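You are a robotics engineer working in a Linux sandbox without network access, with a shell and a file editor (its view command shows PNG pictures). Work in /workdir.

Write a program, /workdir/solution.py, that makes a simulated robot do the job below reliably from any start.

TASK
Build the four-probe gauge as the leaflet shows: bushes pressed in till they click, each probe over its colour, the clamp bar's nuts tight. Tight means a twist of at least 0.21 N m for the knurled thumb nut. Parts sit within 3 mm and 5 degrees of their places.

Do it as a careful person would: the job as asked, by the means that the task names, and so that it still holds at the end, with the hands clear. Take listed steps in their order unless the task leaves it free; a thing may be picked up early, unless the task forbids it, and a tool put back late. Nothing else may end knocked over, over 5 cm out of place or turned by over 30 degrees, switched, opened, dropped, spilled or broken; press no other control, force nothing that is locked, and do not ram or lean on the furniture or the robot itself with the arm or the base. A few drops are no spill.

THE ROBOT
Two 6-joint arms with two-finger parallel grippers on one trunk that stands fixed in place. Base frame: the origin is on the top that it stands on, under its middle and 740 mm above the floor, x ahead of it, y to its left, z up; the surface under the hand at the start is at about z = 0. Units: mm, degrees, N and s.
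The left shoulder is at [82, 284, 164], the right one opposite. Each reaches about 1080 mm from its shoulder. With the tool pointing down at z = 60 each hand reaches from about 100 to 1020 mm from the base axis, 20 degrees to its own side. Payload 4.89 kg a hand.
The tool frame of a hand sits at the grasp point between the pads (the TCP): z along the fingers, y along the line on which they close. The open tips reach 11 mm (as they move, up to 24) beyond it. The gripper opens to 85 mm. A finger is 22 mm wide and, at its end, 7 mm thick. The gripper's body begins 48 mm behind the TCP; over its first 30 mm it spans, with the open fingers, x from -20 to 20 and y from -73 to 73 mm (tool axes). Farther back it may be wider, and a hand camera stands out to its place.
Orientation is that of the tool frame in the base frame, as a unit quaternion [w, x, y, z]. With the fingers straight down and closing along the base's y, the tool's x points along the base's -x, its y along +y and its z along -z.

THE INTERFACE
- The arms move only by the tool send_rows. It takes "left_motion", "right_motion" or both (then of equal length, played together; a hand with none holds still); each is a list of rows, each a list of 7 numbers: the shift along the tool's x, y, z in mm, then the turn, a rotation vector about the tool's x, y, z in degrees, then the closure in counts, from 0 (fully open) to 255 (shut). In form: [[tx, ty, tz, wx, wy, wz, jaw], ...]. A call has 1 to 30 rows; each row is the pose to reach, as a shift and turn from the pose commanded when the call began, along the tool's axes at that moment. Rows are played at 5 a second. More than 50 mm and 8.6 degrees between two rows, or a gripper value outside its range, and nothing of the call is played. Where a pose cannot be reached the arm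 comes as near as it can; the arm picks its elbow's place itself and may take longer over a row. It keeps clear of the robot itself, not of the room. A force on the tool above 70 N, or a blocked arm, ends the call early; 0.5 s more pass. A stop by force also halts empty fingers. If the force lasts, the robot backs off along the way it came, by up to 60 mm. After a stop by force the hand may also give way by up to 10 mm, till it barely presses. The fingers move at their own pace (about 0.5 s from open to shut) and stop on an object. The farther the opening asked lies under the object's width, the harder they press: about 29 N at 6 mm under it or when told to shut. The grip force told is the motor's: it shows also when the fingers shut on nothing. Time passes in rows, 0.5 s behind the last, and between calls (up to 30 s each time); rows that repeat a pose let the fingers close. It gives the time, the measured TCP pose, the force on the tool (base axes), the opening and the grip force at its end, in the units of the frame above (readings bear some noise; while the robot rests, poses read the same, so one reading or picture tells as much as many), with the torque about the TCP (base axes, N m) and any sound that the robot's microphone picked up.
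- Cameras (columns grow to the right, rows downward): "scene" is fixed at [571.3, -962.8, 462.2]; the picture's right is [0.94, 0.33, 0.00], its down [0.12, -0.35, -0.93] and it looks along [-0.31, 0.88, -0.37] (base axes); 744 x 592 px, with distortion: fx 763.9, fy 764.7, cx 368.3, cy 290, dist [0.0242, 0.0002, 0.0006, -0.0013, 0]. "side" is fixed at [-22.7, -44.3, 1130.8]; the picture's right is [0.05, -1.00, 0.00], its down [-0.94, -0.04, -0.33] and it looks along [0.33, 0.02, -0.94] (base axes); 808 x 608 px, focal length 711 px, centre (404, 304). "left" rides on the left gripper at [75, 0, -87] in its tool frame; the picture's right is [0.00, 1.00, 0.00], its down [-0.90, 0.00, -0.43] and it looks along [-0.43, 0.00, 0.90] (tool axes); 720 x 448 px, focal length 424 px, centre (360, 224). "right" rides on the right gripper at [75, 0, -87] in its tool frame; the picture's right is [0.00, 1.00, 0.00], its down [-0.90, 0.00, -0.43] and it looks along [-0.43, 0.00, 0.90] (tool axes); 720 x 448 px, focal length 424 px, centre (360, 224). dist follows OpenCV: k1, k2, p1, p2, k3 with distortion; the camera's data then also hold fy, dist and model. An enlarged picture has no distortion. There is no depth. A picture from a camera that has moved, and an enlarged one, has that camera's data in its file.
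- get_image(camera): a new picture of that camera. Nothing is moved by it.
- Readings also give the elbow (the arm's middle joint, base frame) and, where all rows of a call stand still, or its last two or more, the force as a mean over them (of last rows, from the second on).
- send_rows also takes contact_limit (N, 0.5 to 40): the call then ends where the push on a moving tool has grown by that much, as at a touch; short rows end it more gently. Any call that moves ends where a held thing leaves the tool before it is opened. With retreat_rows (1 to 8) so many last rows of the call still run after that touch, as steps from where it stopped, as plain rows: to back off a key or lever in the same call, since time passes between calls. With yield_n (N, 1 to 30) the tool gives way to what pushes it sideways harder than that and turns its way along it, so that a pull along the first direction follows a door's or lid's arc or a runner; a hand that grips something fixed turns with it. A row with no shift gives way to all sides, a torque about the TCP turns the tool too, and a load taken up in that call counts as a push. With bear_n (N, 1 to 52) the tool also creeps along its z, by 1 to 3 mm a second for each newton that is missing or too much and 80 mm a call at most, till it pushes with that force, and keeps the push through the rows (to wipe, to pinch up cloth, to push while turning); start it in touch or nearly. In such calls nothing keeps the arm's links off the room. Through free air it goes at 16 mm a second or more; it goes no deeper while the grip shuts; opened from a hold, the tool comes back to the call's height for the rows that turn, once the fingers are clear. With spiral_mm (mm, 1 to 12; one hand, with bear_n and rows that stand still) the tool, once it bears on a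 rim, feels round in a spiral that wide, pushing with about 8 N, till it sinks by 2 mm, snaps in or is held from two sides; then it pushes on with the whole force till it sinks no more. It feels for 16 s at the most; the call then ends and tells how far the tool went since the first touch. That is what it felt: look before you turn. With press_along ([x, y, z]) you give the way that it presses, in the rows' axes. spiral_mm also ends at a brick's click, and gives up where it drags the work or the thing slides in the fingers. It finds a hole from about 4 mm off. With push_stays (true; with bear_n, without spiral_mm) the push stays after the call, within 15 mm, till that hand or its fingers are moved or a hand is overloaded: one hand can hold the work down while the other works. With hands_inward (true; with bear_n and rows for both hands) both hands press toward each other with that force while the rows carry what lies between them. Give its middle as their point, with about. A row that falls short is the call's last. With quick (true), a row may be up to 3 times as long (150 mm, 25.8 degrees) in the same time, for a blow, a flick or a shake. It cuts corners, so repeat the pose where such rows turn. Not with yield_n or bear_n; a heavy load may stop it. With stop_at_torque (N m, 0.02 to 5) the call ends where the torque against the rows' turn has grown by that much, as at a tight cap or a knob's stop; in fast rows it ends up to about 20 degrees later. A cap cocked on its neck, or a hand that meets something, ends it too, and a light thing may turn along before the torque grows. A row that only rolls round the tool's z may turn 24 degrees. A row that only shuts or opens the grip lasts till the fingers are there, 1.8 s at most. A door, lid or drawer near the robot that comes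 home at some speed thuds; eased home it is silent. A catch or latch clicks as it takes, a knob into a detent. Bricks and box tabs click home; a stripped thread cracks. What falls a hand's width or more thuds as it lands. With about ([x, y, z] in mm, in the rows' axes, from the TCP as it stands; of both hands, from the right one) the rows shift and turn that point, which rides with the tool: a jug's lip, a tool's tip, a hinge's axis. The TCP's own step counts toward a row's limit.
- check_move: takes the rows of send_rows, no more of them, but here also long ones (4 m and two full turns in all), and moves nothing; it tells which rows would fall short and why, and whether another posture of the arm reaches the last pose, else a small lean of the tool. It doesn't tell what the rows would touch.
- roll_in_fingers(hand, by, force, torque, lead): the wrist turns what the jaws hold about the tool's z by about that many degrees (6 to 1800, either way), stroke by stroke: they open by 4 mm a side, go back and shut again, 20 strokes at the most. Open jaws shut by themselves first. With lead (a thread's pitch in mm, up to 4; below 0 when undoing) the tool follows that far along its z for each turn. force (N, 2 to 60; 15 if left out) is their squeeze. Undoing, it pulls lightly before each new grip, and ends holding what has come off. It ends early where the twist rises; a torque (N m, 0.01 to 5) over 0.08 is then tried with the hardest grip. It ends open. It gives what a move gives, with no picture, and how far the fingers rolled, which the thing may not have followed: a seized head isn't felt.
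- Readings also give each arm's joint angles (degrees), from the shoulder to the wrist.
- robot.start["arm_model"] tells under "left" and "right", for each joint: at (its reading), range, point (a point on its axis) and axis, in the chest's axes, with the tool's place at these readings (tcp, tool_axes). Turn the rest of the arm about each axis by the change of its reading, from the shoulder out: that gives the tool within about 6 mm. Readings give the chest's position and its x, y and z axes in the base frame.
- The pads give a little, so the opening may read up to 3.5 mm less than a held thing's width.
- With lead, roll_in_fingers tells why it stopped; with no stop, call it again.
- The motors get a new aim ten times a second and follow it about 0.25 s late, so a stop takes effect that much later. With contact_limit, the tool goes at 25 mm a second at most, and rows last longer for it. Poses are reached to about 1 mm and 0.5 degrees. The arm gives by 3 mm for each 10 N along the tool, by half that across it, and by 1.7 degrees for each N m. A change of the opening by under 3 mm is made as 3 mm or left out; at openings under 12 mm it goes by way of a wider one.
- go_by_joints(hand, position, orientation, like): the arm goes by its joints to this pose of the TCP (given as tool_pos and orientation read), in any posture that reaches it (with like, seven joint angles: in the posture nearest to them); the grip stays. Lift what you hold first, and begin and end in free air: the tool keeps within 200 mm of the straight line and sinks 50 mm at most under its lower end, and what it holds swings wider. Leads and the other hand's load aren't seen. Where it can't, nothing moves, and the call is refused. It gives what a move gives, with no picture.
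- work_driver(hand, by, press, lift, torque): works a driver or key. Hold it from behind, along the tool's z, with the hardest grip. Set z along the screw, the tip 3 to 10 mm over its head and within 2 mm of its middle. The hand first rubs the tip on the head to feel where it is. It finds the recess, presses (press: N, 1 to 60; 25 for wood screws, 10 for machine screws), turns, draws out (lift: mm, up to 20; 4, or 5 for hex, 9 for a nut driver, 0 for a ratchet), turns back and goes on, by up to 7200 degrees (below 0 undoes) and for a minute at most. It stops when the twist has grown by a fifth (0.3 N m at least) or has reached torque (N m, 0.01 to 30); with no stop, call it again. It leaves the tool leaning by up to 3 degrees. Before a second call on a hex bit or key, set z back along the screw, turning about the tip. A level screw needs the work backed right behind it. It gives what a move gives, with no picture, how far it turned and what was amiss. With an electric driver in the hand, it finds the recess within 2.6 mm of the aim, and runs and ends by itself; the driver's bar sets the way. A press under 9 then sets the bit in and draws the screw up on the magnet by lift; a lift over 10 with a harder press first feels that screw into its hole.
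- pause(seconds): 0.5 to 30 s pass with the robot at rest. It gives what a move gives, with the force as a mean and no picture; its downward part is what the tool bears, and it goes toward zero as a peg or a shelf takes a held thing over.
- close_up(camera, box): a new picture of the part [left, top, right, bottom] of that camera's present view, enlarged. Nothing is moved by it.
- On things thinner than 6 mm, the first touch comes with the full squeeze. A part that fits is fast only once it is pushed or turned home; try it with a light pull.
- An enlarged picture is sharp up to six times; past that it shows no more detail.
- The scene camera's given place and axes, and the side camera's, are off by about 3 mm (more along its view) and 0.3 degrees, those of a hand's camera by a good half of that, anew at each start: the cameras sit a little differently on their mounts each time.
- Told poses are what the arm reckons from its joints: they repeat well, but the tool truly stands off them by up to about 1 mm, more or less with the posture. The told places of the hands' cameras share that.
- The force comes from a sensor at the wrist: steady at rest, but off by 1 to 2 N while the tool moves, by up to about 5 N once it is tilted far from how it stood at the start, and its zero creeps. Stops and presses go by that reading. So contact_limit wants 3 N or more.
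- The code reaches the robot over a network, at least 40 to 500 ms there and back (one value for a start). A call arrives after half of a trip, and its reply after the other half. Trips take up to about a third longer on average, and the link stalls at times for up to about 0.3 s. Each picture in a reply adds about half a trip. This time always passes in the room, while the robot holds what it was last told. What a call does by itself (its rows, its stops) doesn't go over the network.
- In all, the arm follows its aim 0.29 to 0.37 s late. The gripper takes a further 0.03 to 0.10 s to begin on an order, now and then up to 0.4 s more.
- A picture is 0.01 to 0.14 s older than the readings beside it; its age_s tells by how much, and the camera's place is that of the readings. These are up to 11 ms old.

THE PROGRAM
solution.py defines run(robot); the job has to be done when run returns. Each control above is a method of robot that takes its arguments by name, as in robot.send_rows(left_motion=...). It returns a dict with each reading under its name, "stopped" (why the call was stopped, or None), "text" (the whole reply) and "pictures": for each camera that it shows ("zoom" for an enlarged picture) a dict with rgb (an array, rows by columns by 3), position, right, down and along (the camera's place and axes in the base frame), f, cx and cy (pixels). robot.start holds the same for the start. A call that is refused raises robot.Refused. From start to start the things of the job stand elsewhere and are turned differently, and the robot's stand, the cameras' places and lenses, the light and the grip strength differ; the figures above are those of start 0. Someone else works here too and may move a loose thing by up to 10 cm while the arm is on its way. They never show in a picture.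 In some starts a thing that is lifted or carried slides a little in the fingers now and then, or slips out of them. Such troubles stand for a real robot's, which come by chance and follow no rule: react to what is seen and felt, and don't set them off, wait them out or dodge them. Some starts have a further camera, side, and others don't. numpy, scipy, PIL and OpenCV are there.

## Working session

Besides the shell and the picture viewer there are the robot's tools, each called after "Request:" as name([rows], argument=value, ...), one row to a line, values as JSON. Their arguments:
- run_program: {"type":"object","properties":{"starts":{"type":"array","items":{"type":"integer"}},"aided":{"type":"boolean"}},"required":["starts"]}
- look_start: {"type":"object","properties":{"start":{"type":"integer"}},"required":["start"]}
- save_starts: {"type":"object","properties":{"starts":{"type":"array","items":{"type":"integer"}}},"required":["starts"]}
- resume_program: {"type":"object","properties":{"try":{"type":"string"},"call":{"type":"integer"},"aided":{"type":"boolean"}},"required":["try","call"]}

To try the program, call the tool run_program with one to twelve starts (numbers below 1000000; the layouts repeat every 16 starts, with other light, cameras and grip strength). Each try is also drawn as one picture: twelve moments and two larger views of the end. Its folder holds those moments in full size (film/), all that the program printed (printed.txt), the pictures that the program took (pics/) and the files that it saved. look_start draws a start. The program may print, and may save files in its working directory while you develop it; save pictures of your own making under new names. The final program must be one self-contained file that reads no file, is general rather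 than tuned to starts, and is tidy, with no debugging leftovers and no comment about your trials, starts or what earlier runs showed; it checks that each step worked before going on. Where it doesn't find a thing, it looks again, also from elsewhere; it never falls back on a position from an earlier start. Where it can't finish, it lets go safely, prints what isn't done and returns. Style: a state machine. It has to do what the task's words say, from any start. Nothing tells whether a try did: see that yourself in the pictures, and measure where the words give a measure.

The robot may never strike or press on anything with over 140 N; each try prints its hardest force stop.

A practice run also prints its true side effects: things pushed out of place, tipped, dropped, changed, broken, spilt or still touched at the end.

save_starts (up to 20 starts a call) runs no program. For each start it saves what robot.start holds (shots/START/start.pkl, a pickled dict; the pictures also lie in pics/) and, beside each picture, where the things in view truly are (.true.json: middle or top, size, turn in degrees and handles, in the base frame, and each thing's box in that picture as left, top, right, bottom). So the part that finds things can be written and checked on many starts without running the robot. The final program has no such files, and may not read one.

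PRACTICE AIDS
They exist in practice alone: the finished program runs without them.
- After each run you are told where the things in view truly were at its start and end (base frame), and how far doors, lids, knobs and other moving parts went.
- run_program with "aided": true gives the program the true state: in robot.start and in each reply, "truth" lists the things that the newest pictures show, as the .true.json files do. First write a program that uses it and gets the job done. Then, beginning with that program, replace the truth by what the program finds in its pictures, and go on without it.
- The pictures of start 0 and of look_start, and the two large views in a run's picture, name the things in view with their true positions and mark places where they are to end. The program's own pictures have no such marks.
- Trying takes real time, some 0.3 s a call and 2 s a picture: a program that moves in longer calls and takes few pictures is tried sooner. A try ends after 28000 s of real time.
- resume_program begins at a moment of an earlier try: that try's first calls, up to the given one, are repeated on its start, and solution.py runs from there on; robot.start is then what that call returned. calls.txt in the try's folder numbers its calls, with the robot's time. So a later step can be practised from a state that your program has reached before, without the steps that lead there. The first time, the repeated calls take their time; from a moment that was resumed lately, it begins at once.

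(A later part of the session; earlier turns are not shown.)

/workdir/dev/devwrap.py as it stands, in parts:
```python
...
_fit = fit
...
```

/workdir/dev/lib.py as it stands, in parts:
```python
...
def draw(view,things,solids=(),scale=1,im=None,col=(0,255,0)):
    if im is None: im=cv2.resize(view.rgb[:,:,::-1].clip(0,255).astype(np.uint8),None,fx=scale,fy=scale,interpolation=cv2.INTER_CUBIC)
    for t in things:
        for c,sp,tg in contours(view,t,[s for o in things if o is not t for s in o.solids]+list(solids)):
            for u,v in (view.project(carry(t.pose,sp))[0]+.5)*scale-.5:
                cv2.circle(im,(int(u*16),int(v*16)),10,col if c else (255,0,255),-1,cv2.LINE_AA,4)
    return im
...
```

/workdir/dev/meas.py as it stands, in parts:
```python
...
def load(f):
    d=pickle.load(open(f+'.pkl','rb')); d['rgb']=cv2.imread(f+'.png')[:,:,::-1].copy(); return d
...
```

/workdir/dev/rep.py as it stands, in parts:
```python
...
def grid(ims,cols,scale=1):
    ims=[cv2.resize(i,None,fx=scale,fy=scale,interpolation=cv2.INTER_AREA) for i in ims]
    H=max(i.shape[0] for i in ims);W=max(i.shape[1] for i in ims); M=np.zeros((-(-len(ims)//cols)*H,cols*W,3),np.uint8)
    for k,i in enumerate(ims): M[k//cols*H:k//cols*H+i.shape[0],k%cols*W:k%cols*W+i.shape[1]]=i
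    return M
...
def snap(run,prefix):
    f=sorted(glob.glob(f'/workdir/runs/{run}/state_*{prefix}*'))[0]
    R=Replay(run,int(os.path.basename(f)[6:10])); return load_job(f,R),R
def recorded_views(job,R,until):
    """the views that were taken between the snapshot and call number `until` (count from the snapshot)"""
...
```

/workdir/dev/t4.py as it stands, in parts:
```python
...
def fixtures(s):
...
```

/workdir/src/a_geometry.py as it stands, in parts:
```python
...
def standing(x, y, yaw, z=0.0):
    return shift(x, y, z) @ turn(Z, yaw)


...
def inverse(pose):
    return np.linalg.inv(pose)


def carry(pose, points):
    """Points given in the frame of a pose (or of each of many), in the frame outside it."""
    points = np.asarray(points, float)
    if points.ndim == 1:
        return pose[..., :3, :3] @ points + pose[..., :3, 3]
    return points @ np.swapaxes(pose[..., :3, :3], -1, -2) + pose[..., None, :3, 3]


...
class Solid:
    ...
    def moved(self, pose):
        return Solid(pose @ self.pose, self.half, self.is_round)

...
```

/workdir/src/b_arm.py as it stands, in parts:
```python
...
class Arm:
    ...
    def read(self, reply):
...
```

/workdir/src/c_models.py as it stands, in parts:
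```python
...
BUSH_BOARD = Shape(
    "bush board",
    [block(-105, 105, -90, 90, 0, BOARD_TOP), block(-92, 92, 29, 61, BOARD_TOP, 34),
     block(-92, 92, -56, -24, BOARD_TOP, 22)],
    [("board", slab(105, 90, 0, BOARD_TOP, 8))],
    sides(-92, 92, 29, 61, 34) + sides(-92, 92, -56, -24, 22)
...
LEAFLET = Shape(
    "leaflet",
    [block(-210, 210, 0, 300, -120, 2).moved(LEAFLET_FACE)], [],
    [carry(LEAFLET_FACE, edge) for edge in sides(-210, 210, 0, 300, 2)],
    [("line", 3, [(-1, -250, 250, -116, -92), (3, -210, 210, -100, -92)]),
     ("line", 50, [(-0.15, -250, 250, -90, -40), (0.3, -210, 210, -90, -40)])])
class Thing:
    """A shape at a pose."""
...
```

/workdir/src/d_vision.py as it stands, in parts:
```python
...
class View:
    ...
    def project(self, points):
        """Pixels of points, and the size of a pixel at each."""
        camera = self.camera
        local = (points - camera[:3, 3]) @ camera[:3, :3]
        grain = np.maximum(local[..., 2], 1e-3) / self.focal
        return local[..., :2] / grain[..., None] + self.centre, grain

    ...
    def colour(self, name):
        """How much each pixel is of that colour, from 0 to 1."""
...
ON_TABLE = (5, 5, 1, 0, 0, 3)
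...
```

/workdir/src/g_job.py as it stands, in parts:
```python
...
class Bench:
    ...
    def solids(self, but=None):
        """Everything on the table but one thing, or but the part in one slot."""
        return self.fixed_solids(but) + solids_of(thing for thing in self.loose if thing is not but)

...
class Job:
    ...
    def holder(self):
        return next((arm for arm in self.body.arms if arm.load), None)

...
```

```bash
cd /workdir; grep -v "fit refit\|contact_limit': 25\|STATE choose\|STATE survey\|STATE recover" runs/013_start4/log.txt | awk '/STATE examine green/{p=1} p' | cut -c1-210 | head -48
```

```text
[ 382   772s] STATE examine green probe at +20 mm
[ 388   781s]       part 0.68 green probe [246.3 286.2  16.8] tilt 79 (err [-0.7  0.4 -3. ] true tilt 84)
[ 388   781s] STATE pick green probe at +20 mm
[ 388   784s]       grasp 3.1s left cost 8.6 direct False w 18.0 open 31.0 tilt 24 lean 78 camside False at [-5.98  0.   21.28] tcp [249.55 296.09  36.26]
[ 391   791s]       fit pick q 0.61 moved [ 0.  -0.5  0. ] 1.1deg green probe [246.3 285.7  16.8] tilt 80 (err [-1.  -0.4 -2.7] true tilt 84)
[ 393   794s]     send_rows left {'contact_limit': 6} [249.2, 295.8, 36.1] F [0.1, -1.3, 0.6] gap 31.3 0.1  
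[ 396   799s] STATE lay_out green probe at +20 mm
[ 399   807s]     send_rows left {'contact_limit': 5} [325.2, 403.0, 31.6] F [0.2, -0.7, 0.9] gap 17.7 22.5  
[ 402   811s] STATE examine green probe at +20 mm
[ 408   819s]       part 0.69 green probe [325.  393.4   8.2] tilt 86 (err [ 1.3 -0.5 -0.8] true tilt 84)
[ 408   819s] STATE pick green probe at +20 mm
[ 408   820s]       grasp 0.3s left cost 3.2 direct True w 18.0 open 31.0 tilt 50 lean 36 camside True at [-4.42  0.   19.88] tcp [324.3  405.81  24.35]
[ 411   825s]       fit pick q 0.39 moved [-0.2 -0.7 -0.2] 1.1deg green probe [324.7 392.7   8. ] tilt 85 (err [ 0.6 -1.2 -1. ] true tilt 84)
[ 413   828s]     send_rows left {'contact_limit': 6} [324.2, 405.1, 24.4] F [-2.7, -0.5, 0.5] gap 31.3 0.0  
[ 416   834s] STATE insert green probe at +20 mm
[ 420   844s]       load [-4.47  0.14 19.09] axis [-0.54 -0.02 -0.84] lean 32.4 [0.78, 0.74, 0.79, 0.66, 0.62, 0.85, 0.8, 0.82, 0.63] green probe [232.5 -93.4 217.2] tilt 3 (err [-1.  -1.7  0.2] true tilt 2)
[ 423   848s]       load [-4.61  0.18 19.2 ] axis [-0.57 -0.02 -0.82] lean 34.9 [0.71, 0.68, 0.67, 0.55, 0.49, 0.66, 0.69, 0.68, 0.55] green probe [231.9 -93.4 217. ] tilt 3 (err [-0.6 -0.4  0.1] true tilt 2)
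[ 426   852s]       load [-7.05  0.25 22.63] axis [-0.52 -0.01 -0.85] lean 31.4 [0.61, 0.72, 0.58, 0.42, 0.53, 0.62, 0.67, 0.58, 0.47] green probe [229.5 -95.9 148.4] tilt 3 (err [-3.4 -4.9 -1.6] true tilt 1)
[ 428   856s]     send_rows left {'contact_limit': 7} [243.5, -78.9, 153.8] F [-0.7, -2.0, 1.3] gap 17.7 22.7 STOP stopped in row 10 (left hand): the force on the tool changed by as much as was asked; the comma
[ 432   861s]       load [-6.84  0.2  22.37] axis [-0.51 -0.01 -0.86] lean 30.6 [0.73, 0.67, 0.69, 0.57, 0.68, 0.64, 0.75, 0.7, 0.67] green probe [232.3 -93.  149.5] tilt 1 (err [-4.  -5.1 -1.5] true tilt 3)
[ 434   865s]     send_rows left {'contact_limit': 7} [242.9, -78.9, 154.0] F [-1.1, -0.8, 1.6] gap 17.7 22.9 STOP stopped in row 10 (left hand): the force on the tool changed by as much as was asked; the comma
[ 438   870s]       load [-6.6   0.17 21.99] axis [-0.51 -0.01 -0.86] lean 31.0 [0.74, 0.72, 0.68, 0.56, 0.69, 0.67, 0.71, 0.75, 0.69] green probe [232.5 -93.4 149.7] tilt 0 (err [-3.5 -4.2 -1.3] true tilt 3)
[ 440   874s]     send_rows left {'contact_limit': 7} [241.8, -80.5, 153.8] F [-1.0, -1.6, 1.2] gap 17.7 23.1 STOP stopped in row 11 (left hand): the force on the tool changed by as much as was asked; the comma
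[ 444   879s]       load [-6.44  0.21 21.69] axis [-0.52 -0.   -0.85] lean 31.5 [0.73, 0.72, 0.69, 0.6, 0.68, 0.64, 0.74, 0.69, 0.64] green probe [233.2 -93.2 149.9] tilt 1 (err [-2.7 -4.  -2.1] true tilt 3)
[ 446   884s]     send_rows left {'contact_limit': 7} [243.0, -78.8, 153.8] F [-1.6, -1.1, 1.5] gap 17.7 22.5 STOP stopped in row 10 (left hand): the force on the tool changed by as much as was asked; the comma
[ 450   888s]       load [-6.56  0.2  21.88] axis [-0.52 -0.   -0.86] lean 31.2 [0.69, 0.75, 0.71, 0.56, 0.69, 0.68, 0.73, 0.69, 0.71] green probe [233.  -92.7 149.6] tilt 0 (err [-3.1 -4.8 -1.4] true tilt 3)
[ 452   893s]     send_rows left {'contact_limit': 7} [243.6, -80.0, 153.8] F [-1.0, -1.3, 1.8] gap 17.7 22.3 STOP stopped in row 10 (left hand): the force on the tool changed by as much as was asked; the comma
[ 456   898s]       load [-6.68  0.25 22.05] axis [-0.51  0.   -0.86] lean 30.9 [0.74, 0.72, 0.69, 0.47, 0.7, 0.64, 0.76, 0.78, 0.62] green probe [232.5 -94.  149.6] tilt 1 (err [-3.7 -5.1 -1.4] true tilt 3)
[ 458   903s]     send_rows left {'contact_limit': 7} [241.7, -78.2, 153.9] F [-0.9, -1.6, 1.3] gap 17.7 22.8 STOP stopped in row 11 (left hand): the force on the tool changed by as much as was asked; the comma
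[ 462   908s]       load [-6.76  0.32 22.07] axis [-0.52  0.   -0.86] lean 31.2 [0.72, 0.7, 0.69, 0.55, 0.66, 0.72, 0.7, 0.7, 0.7] green probe [232.5 -93.1 149.4] tilt 0 (err [-3.5 -5.  -1.6] true tilt 3)
[ 464   912s]     send_rows left {'contact_limit': 7} [240.5, -80.9, 153.7] F [-0.1, -0.4, 1.1] gap 17.7 22.2 STOP stopped in row 11 (left hand): the force on the tool changed by as much as was asked; the comma
[ 468   917s]       load [-6.81  0.33 22.09] axis [-0.51  0.01 -0.86] lean 31.0 [0.68, 0.65, 0.69, 0.56, 0.66, 0.66, 0.7, 0.68, 0.67] green probe [232.6 -93.2 150. ] tilt 0 (err [-3.5 -5.2 -2. ] true tilt 3)
[ 470   921s]     send_rows left {'contact_limit': 7} [244.0, -76.4, 154.0] F [-0.8, -1.1, 1.4] gap 17.7 22.6 STOP stopped in row 11 (left hand): the force on the tool changed by as much as was asked; the comma
[ 471   923s] TROUBLE the green probe at +20 mm does not go in
[ 497   963s] STATE list_parts green probe at +20 mm
[ 497   965s]       part 0.73 nut [ 346.7 -380.3   14.5] tilt 3 (err [-0.3 -0.3 -1.5] true tilt 0)
[ 497   966s]       part 0.73 nut [ 169.2 -278.    11.8] tilt 44 (err [-0.8  0.  -0.2] true tilt 42)
[ 497   966s] STATE lay_out green probe at +20 mm
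[ 501   979s]     send_rows left {'contact_limit': 5} [313.4, 419.4, 29.7] F [0.7, -1.3, -1.6] gap 17.7 22.8  
[ 504   983s] STATE examine green probe at +20 mm
[ 510   994s]       part 0.69 green probe [299.2 419.1   7.6] tilt 86 (err [ 0.3  1.3 -0.9] true tilt 84)
[ 510   994s] STATE pick green probe at +20 mm
[ 510   995s]       grasp 0.4s left cost 3.8 direct True w 18.0 open 31.0 tilt 50 lean 36 camside True at [-4.41 -0.   20.87] tcp [312.36 418.51  24.39]
[ 514  1002s]       fit pick q 0.33 moved [-0.5  0.5 -0.1] 0.5deg green probe [298.7 419.6   7.5] tilt 86 (err [-0.2  1.8 -1.3] true tilt 84)
[ 516  1005s]     send_rows left {'contact_limit': 6} [311.8, 418.8, 23.9] F [0.9, -1.2, -0.9] gap 31.3 0.1  
[ 519  1010s] STATE insert green probe at +20 mm
[ 522  1019s]       load [-3.77  0.12 19.42] axis [-0.59  0.02 -0.81] lean 36.1 [0.76, 0.73, 0.76, 0.59, 0.59, 0.74, 0.78, 0.76, 0.61] green probe [232.3 -92.2 218. ] tilt 1 (err [-0.   0.1  0. ] true tilt 2)
[ 525  1022s]       load [-3.87 -0.02 19.83] axis [-0.57  0.01 -0.82] lean 34.9 [0.66, 0.62, 0.62, 0.54, 0.48, 0.6, 0.65, 0.63, 0.45] green probe [233.  -92.9 216.5] tilt 1 (err [-0.4 -1.3 -0.5] true tilt 2)
```

```bash
cd /workdir; export OMP_NUM_THREADS=1 OPENBLAS_NUM_THREADS=1
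cat > dev/u2.py <<'P'
exec(open('/workdir/dev/rep.py').read())
ims=[]
job,R=snap('013_start4','0416_insert'); arm=job.holder(); load=arm.load
vs=recorded_views(job,R,10); print(load.at,load.axis,len(vs))
for v in (vs[1],vs[3],vs[5]): ims.append(draw(v,[load.moved(v.tool)]))
job,R=snap('013_start3','0160_examine'); vs=recorded_views(job,R,6); th=job.part; print(th.at,th.axis)
for v in vs:
    im=draw(v,[th],job.bench.solids(th),scale=1.5); c=(v.project(th.at)[0]*1.5).astype(int); ims.append(im[max(c[1]-224,0):c[1]+224,max(c[0]-360,0):c[0]+360])
cv2.imwrite('v/a.png',grid(ims,3,0.75))
for s in list(range(16))+list(range(1001,1013)):
    st=pickle.load(open(f'shots/{s}/start.pkl','rb')); p=st['pictures']['scene']; print(s,np.round(p['position']),round(p['f']),p['rgb'].shape[:2],'side' in st['pictures'],end='; ')
P
python3 dev/u2.py
```

```text
[-4.65  0.   20.1 ] [-0.58 -0.02 -0.82] 6
[340.31   5.26  12.13] [ 0.96 -0.16  0.24]
0 [ 571. -963.  462.] 764 (592, 744) True; 1 [  112. -1313.   490.] 796 (592, 744) True; 2 [ -46. -915.  409.] 796 (592, 744) True; 3 [ 241. 1230.  730.] 796 (592, 744) True; 4 [ 366. 1030.  476.] 697 (592, 744) True; 5 [339. 788. 422.] 724 (592, 744) True; 6 [  34. -837.  578.] 788 (592, 744) True; 7 [-26. 703. 532.] 676 (592, 744) True; 8 [ 59. 852. 369.] 796 (592, 744) True; 9 [384. 796. 405.] 796 (592, 744) True; 10 [377. 963. 486.] 781 (592, 744) True; 11 [ 179. 1021.  339.] 722 (592, 744) True; 12 [354. 875. 505.] 740 (592, 744) True; 13 [260. 925. 490.] 661 (592, 744) True; 14 [  327. -1002.   451.] 748 (592, 744) True; 15 [  23. -876.  539.] 725 (592, 744) True; 1001 [ 100. -931.  517.] 689 (592, 744) True; 1002 [   4. -854.  572.] 687 (592, 744) True; 1003 [ -62. -923.  519.] 715 (592, 744) True; 1004 [102. 801. 422.] 691 (592, 744) True; 1005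 [565. 872. 437.] 796 (592, 744) True; 1006 [ 25. 754. 542.] 660 (592, 744) True; 1007 [ -10. -940.  512.] 796 (592, 744) True; 1008 [  99. -898.  521.] 655 (592, 744) True; 1009 [ -32. -923.  602.] 752 (592, 744) True; 1010 [-11. 808. 368.] 743 (592, 744) True; 1011 [ 36. 755. 496.] 669 (592, 744) True; 1012 [270. 785. 487.] 671 (592, 744) True; 
```

View /workdir/v/a.png

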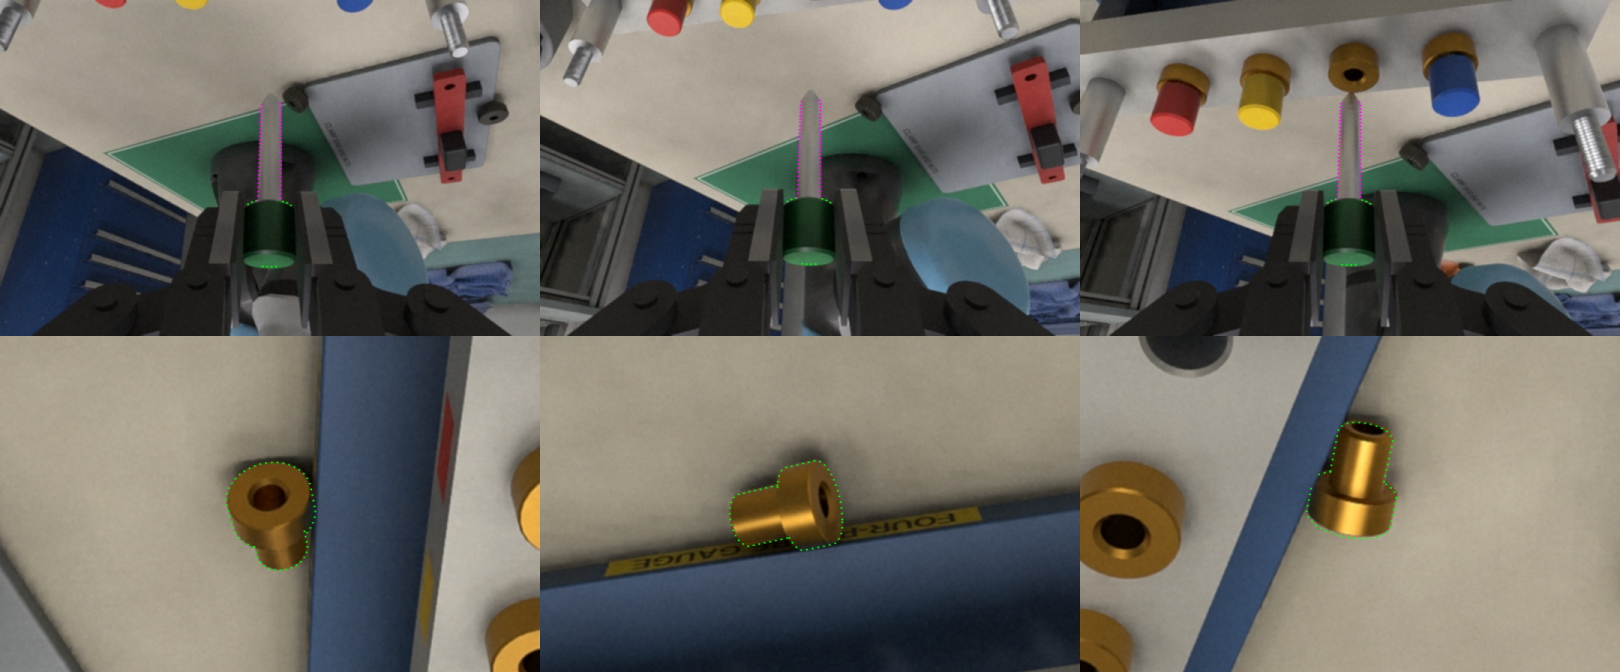

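```bash
cd /workdir; export OMP_NUM_THREADS=1 OPENBLAS_NUM_THREADS=1; grep "red probe \[\|STATE examine red" runs/013_start0/log.txt | cut -c1-150 | head -14
cat > dev/u2.py <<'P'
exec(open('/workdir/dev/rep.py').read())
ims=[]
f=[f for f in sorted(glob.glob('runs/013_start0/state_*examine*'))][-1]
job,R=snap('013_start0',os.path.basename(f)[6:]); vs=recorded_views(job,R,7); 
j2,_=snap('013_start0',os.path.basename(sorted(glob.glob('runs/013_start0/state_*pick*'))[-1])[6:]); th=j2.part; B=j2.bench.fixtures[BUSH_BOARD]
print(th.at,th.axis,carry(inverse(B.pose),th.at),carry(inverse(B.pose),th.at+th.axis*th.shape.tip),B.at)
for v in vs:
    im=draw(v,[th,B],scale=1.5); c=(v.project(th.at-20*th.axis)[0]*1.5).astype(int); ims.append(im[max(c[1]-280,0):c[1]+280,max(c[0]-260,0):c[0]+260])
cv2.imwrite('v/a.png',grid(ims,3,1))
P
python3 dev/u2.py
```

```text
[  47   106s]       part 0.78 red probe [394.3 150.4  17.4] tilt 84 (err [-3.4  1.3 -0. ] true tilt 83)
[  47   108s]       part 0.35 red probe [ 482.3 -219.8   68.4] tilt 90 (err [  92.8 -369.7   53.2] true tilt 83)
[ 119   259s]       part 0.75 red probe [394.9 149.6  16.9] tilt 82 (err [-0.7  0.2 -1.2] true tilt 83)
[ 331   741s] STATE examine red probe at -60 mm
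[ 337   753s]       part 0.79 red probe [395.1 149.6  17. ] tilt 76 (err [-1.3  0.7 -3.3] true tilt 83)
[ 362   789s]       part 0.83 red probe [394.4 150.   17.6] tilt 83 (err [-2.9  0.9 -0.3] true tilt 83)
[ 362   791s]       part 0.30 red probe [ 479.2 -280.    84.4] tilt 8 (err [  84.7 -406.3   47.6] true tilt 83)
[ 362   792s] STATE examine red probe at -60 mm
[ 369   807s]       part 0.86 red probe [395.  149.8  16.6] tilt 81 (err [-0.9  0.4 -1.9] true tilt 83)
[ 395   843s]       part 0.83 red probe [394.4 149.8  17.6] tilt 81 (err [-2.8  0.7 -0.8] true tilt 83)
[ 395   844s]       part 0.28 red probe [ 482.2 -225.2   70.6] tilt 49 (err [  82.2 -338.6   41.3] true tilt 83)
[ 395   845s] STATE examine red probe at -60 mm
[ 402   860s]       part 0.86 red probe [395.3 149.7  17.3] tilt 81 (err [-0.9  0.4 -1.2] true tilt 83)
[ 427   896s]       part 0.82 red probe [394.3 150.2  17.8] tilt 81 (err [-3.   1.1 -0.5] true tilt 83)
[395.29 149.86  16.86] [0.21 0.96 0.2 ] [29.2  77.81 17.93] [79.94 66.66  7.45] [317.45 178.98  -1.07]
```

View /workdir/v/a.png

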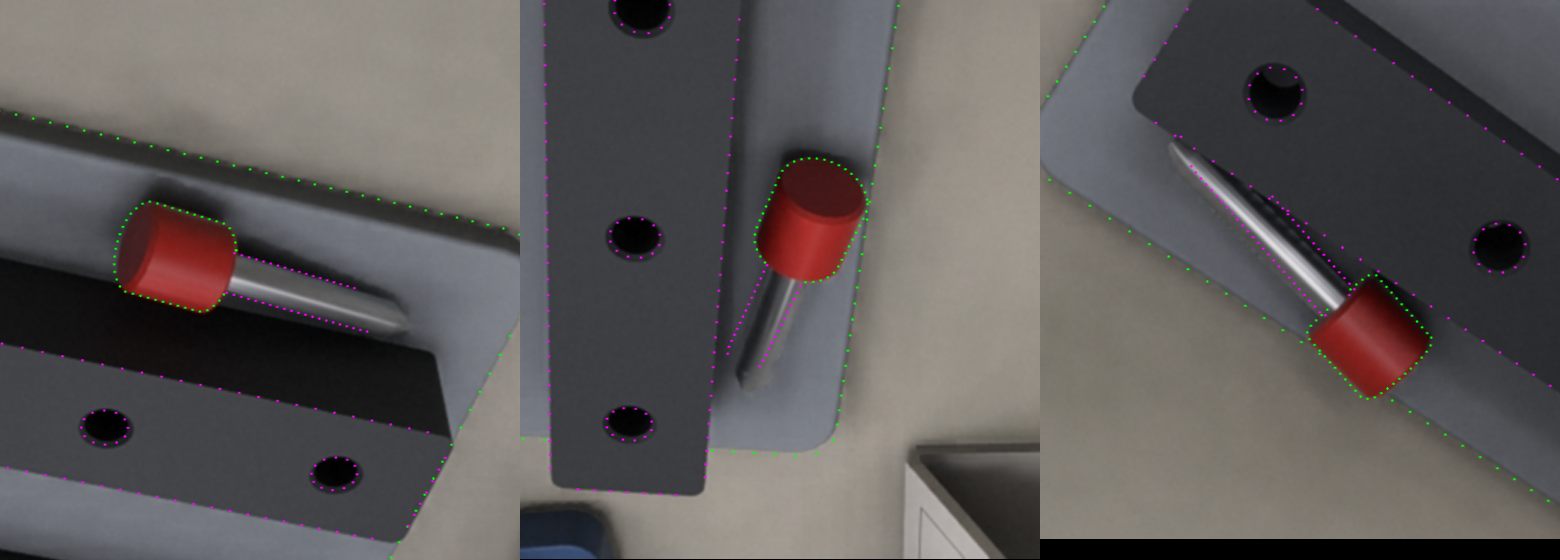

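```bash
cd /workdir; export OMP_NUM_THREADS=1 OPENBLAS_NUM_THREADS=1; grep -h "grasp" runs/013_start[024]/log.txt | grep -v "tilt [0-2] lean [0-3] \|None" | cut -c20-130
cat > dev/u2.py <<'P'
exec(open('/workdir/dev/rep.py').read())
job,R=snap('013_start4','recover'); vs=job.views
th=Thing(LEAFLET,standing(503,-110,-96))
print(_fit(th,vs,[],ON_TABLE,(6,3,1.5),0.8),th.at)
ims=[draw(vs[k],[th]) for k in (2,3,7,8,9,10)]
ims[3]=cv2.cvtColor((vs[8].colour('line')*255).astype(np.uint8),cv2.COLOR_GRAY2BGR)
cv2.imwrite('v/a.png',grid([i[::-1,::-1] for i in ims],3,0.75))
P
python3 dev/u2.py
```

```text
 grasp 1.1s left cost 2.7 direct True w 22.0 open 35.0 tilt 20 lean 55 camside True at [ 5.    0.   18.89] tcp 
 grasp 4.0s left cost 2.7 direct True w 22.0 open 35.0 tilt 10 lean 10 camside True at [-8.    0.   21.89] tcp 
 grasp 1.0s left cost 5.6 direct False w 22.0 open 35.0 tilt 20 lean 118 camside True at [ 2.    0.   18.89] tc
 grasp 0.5s left cost 2.5 direct True w 22.0 open 35.0 tilt 40 lean 35 camside True at [-2.    0.   18.89] tcp 
 grasp 2.1s left cost 7.9 direct False w 68.8 open 81.8 tilt 0 lean 85 camside False at [  2.   -24.91   8.01] 
 grasp 0.3s left cost 2.9 direct True w 18.0 open 31.0 tilt 50 lean 36 camside True at [-4.41  0.   18.88] tcp 
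 grasp 0.6s left cost 4.8 direct True w 22.0 open 35.0 tilt 30 lean 60 camside False at [ 0.   -0.   19.89] tcp
 grasp 0.4s left cost 2.3 direct True w 18.0 open 31.0 tilt 50 lean 29 camside True at [-4.52 -0.   17.94] tcp 
 grasp 1.0s left cost 5.1 direct False w 18.0 open 31.0 tilt 10 lean 93 camside False at [-1.    0.   19.02] tc
 grasp 0.2s left cost 3.1 direct True w 18.0 open 31.0 tilt 50 lean 36 camside True at [-4.41 -0.   19.87] tcp 
 grasp 0.7s right cost 1.8 direct True w 28.0 open 41.0 tilt 10 lean 11 camside False at [-8.   0.  18.5] tcp [
 grasp 0.7s right cost 2.4 direct True w 28.0 open 41.0 tilt 10 lean 12 camside True at [ 8.   0.  20.5] tcp [ 
 grasp 2.5s left cost 7.5 direct False w 22.0 open 35.0 tilt 10 lean 170 camside False at [ 5.    0.   21.89] t
 grasp 0.7s left cost 2.2 direct True w 22.0 open 35.0 tilt 60 lean 15 camside True at [-5.    0.   17.89] tcp 
 grasp 0.9s left cost 0.4 direct True w 22.0 open 35.0 tilt 10 lean 8 camside True at [ 5.   -0.   17.89] tcp [
 grasp 0.4s left cost 6.4 direct True w 18.0 open 31.0 tilt 32 lean 64 camside True at [-7.1  -0.   22.51] tcp 
 grasp 3.1s left cost 8.6 direct False w 18.0 open 31.0 tilt 24 lean 78 camside False at [-5.98  0.   21.28] tc
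 grasp 0.3s left cost 3.2 direct True w 18.0 open 31.0 tilt 50 lean 36 camside True at [-4.42  0.   19.88] tcp 
 grasp 0.4s left cost 3.8 direct True w 18.0 open 31.0 tilt 50 lean 36 camside True at [-4.41 -0.   20.87] tcp 
 grasp 1.5s right cost 1.6 direct True w 28.0 open 41.0 tilt 10 lean 11 camside False at [-8.   0.  18.5] tcp [
 grasp 0.3s right cost 1.0 direct True w 28.0 open 41.0 tilt 3 lean 17 camside False at [-0.   0.  16.5] tcp [ 
0.8765805131965044 [ 506.91 -109.8     0.38]
```

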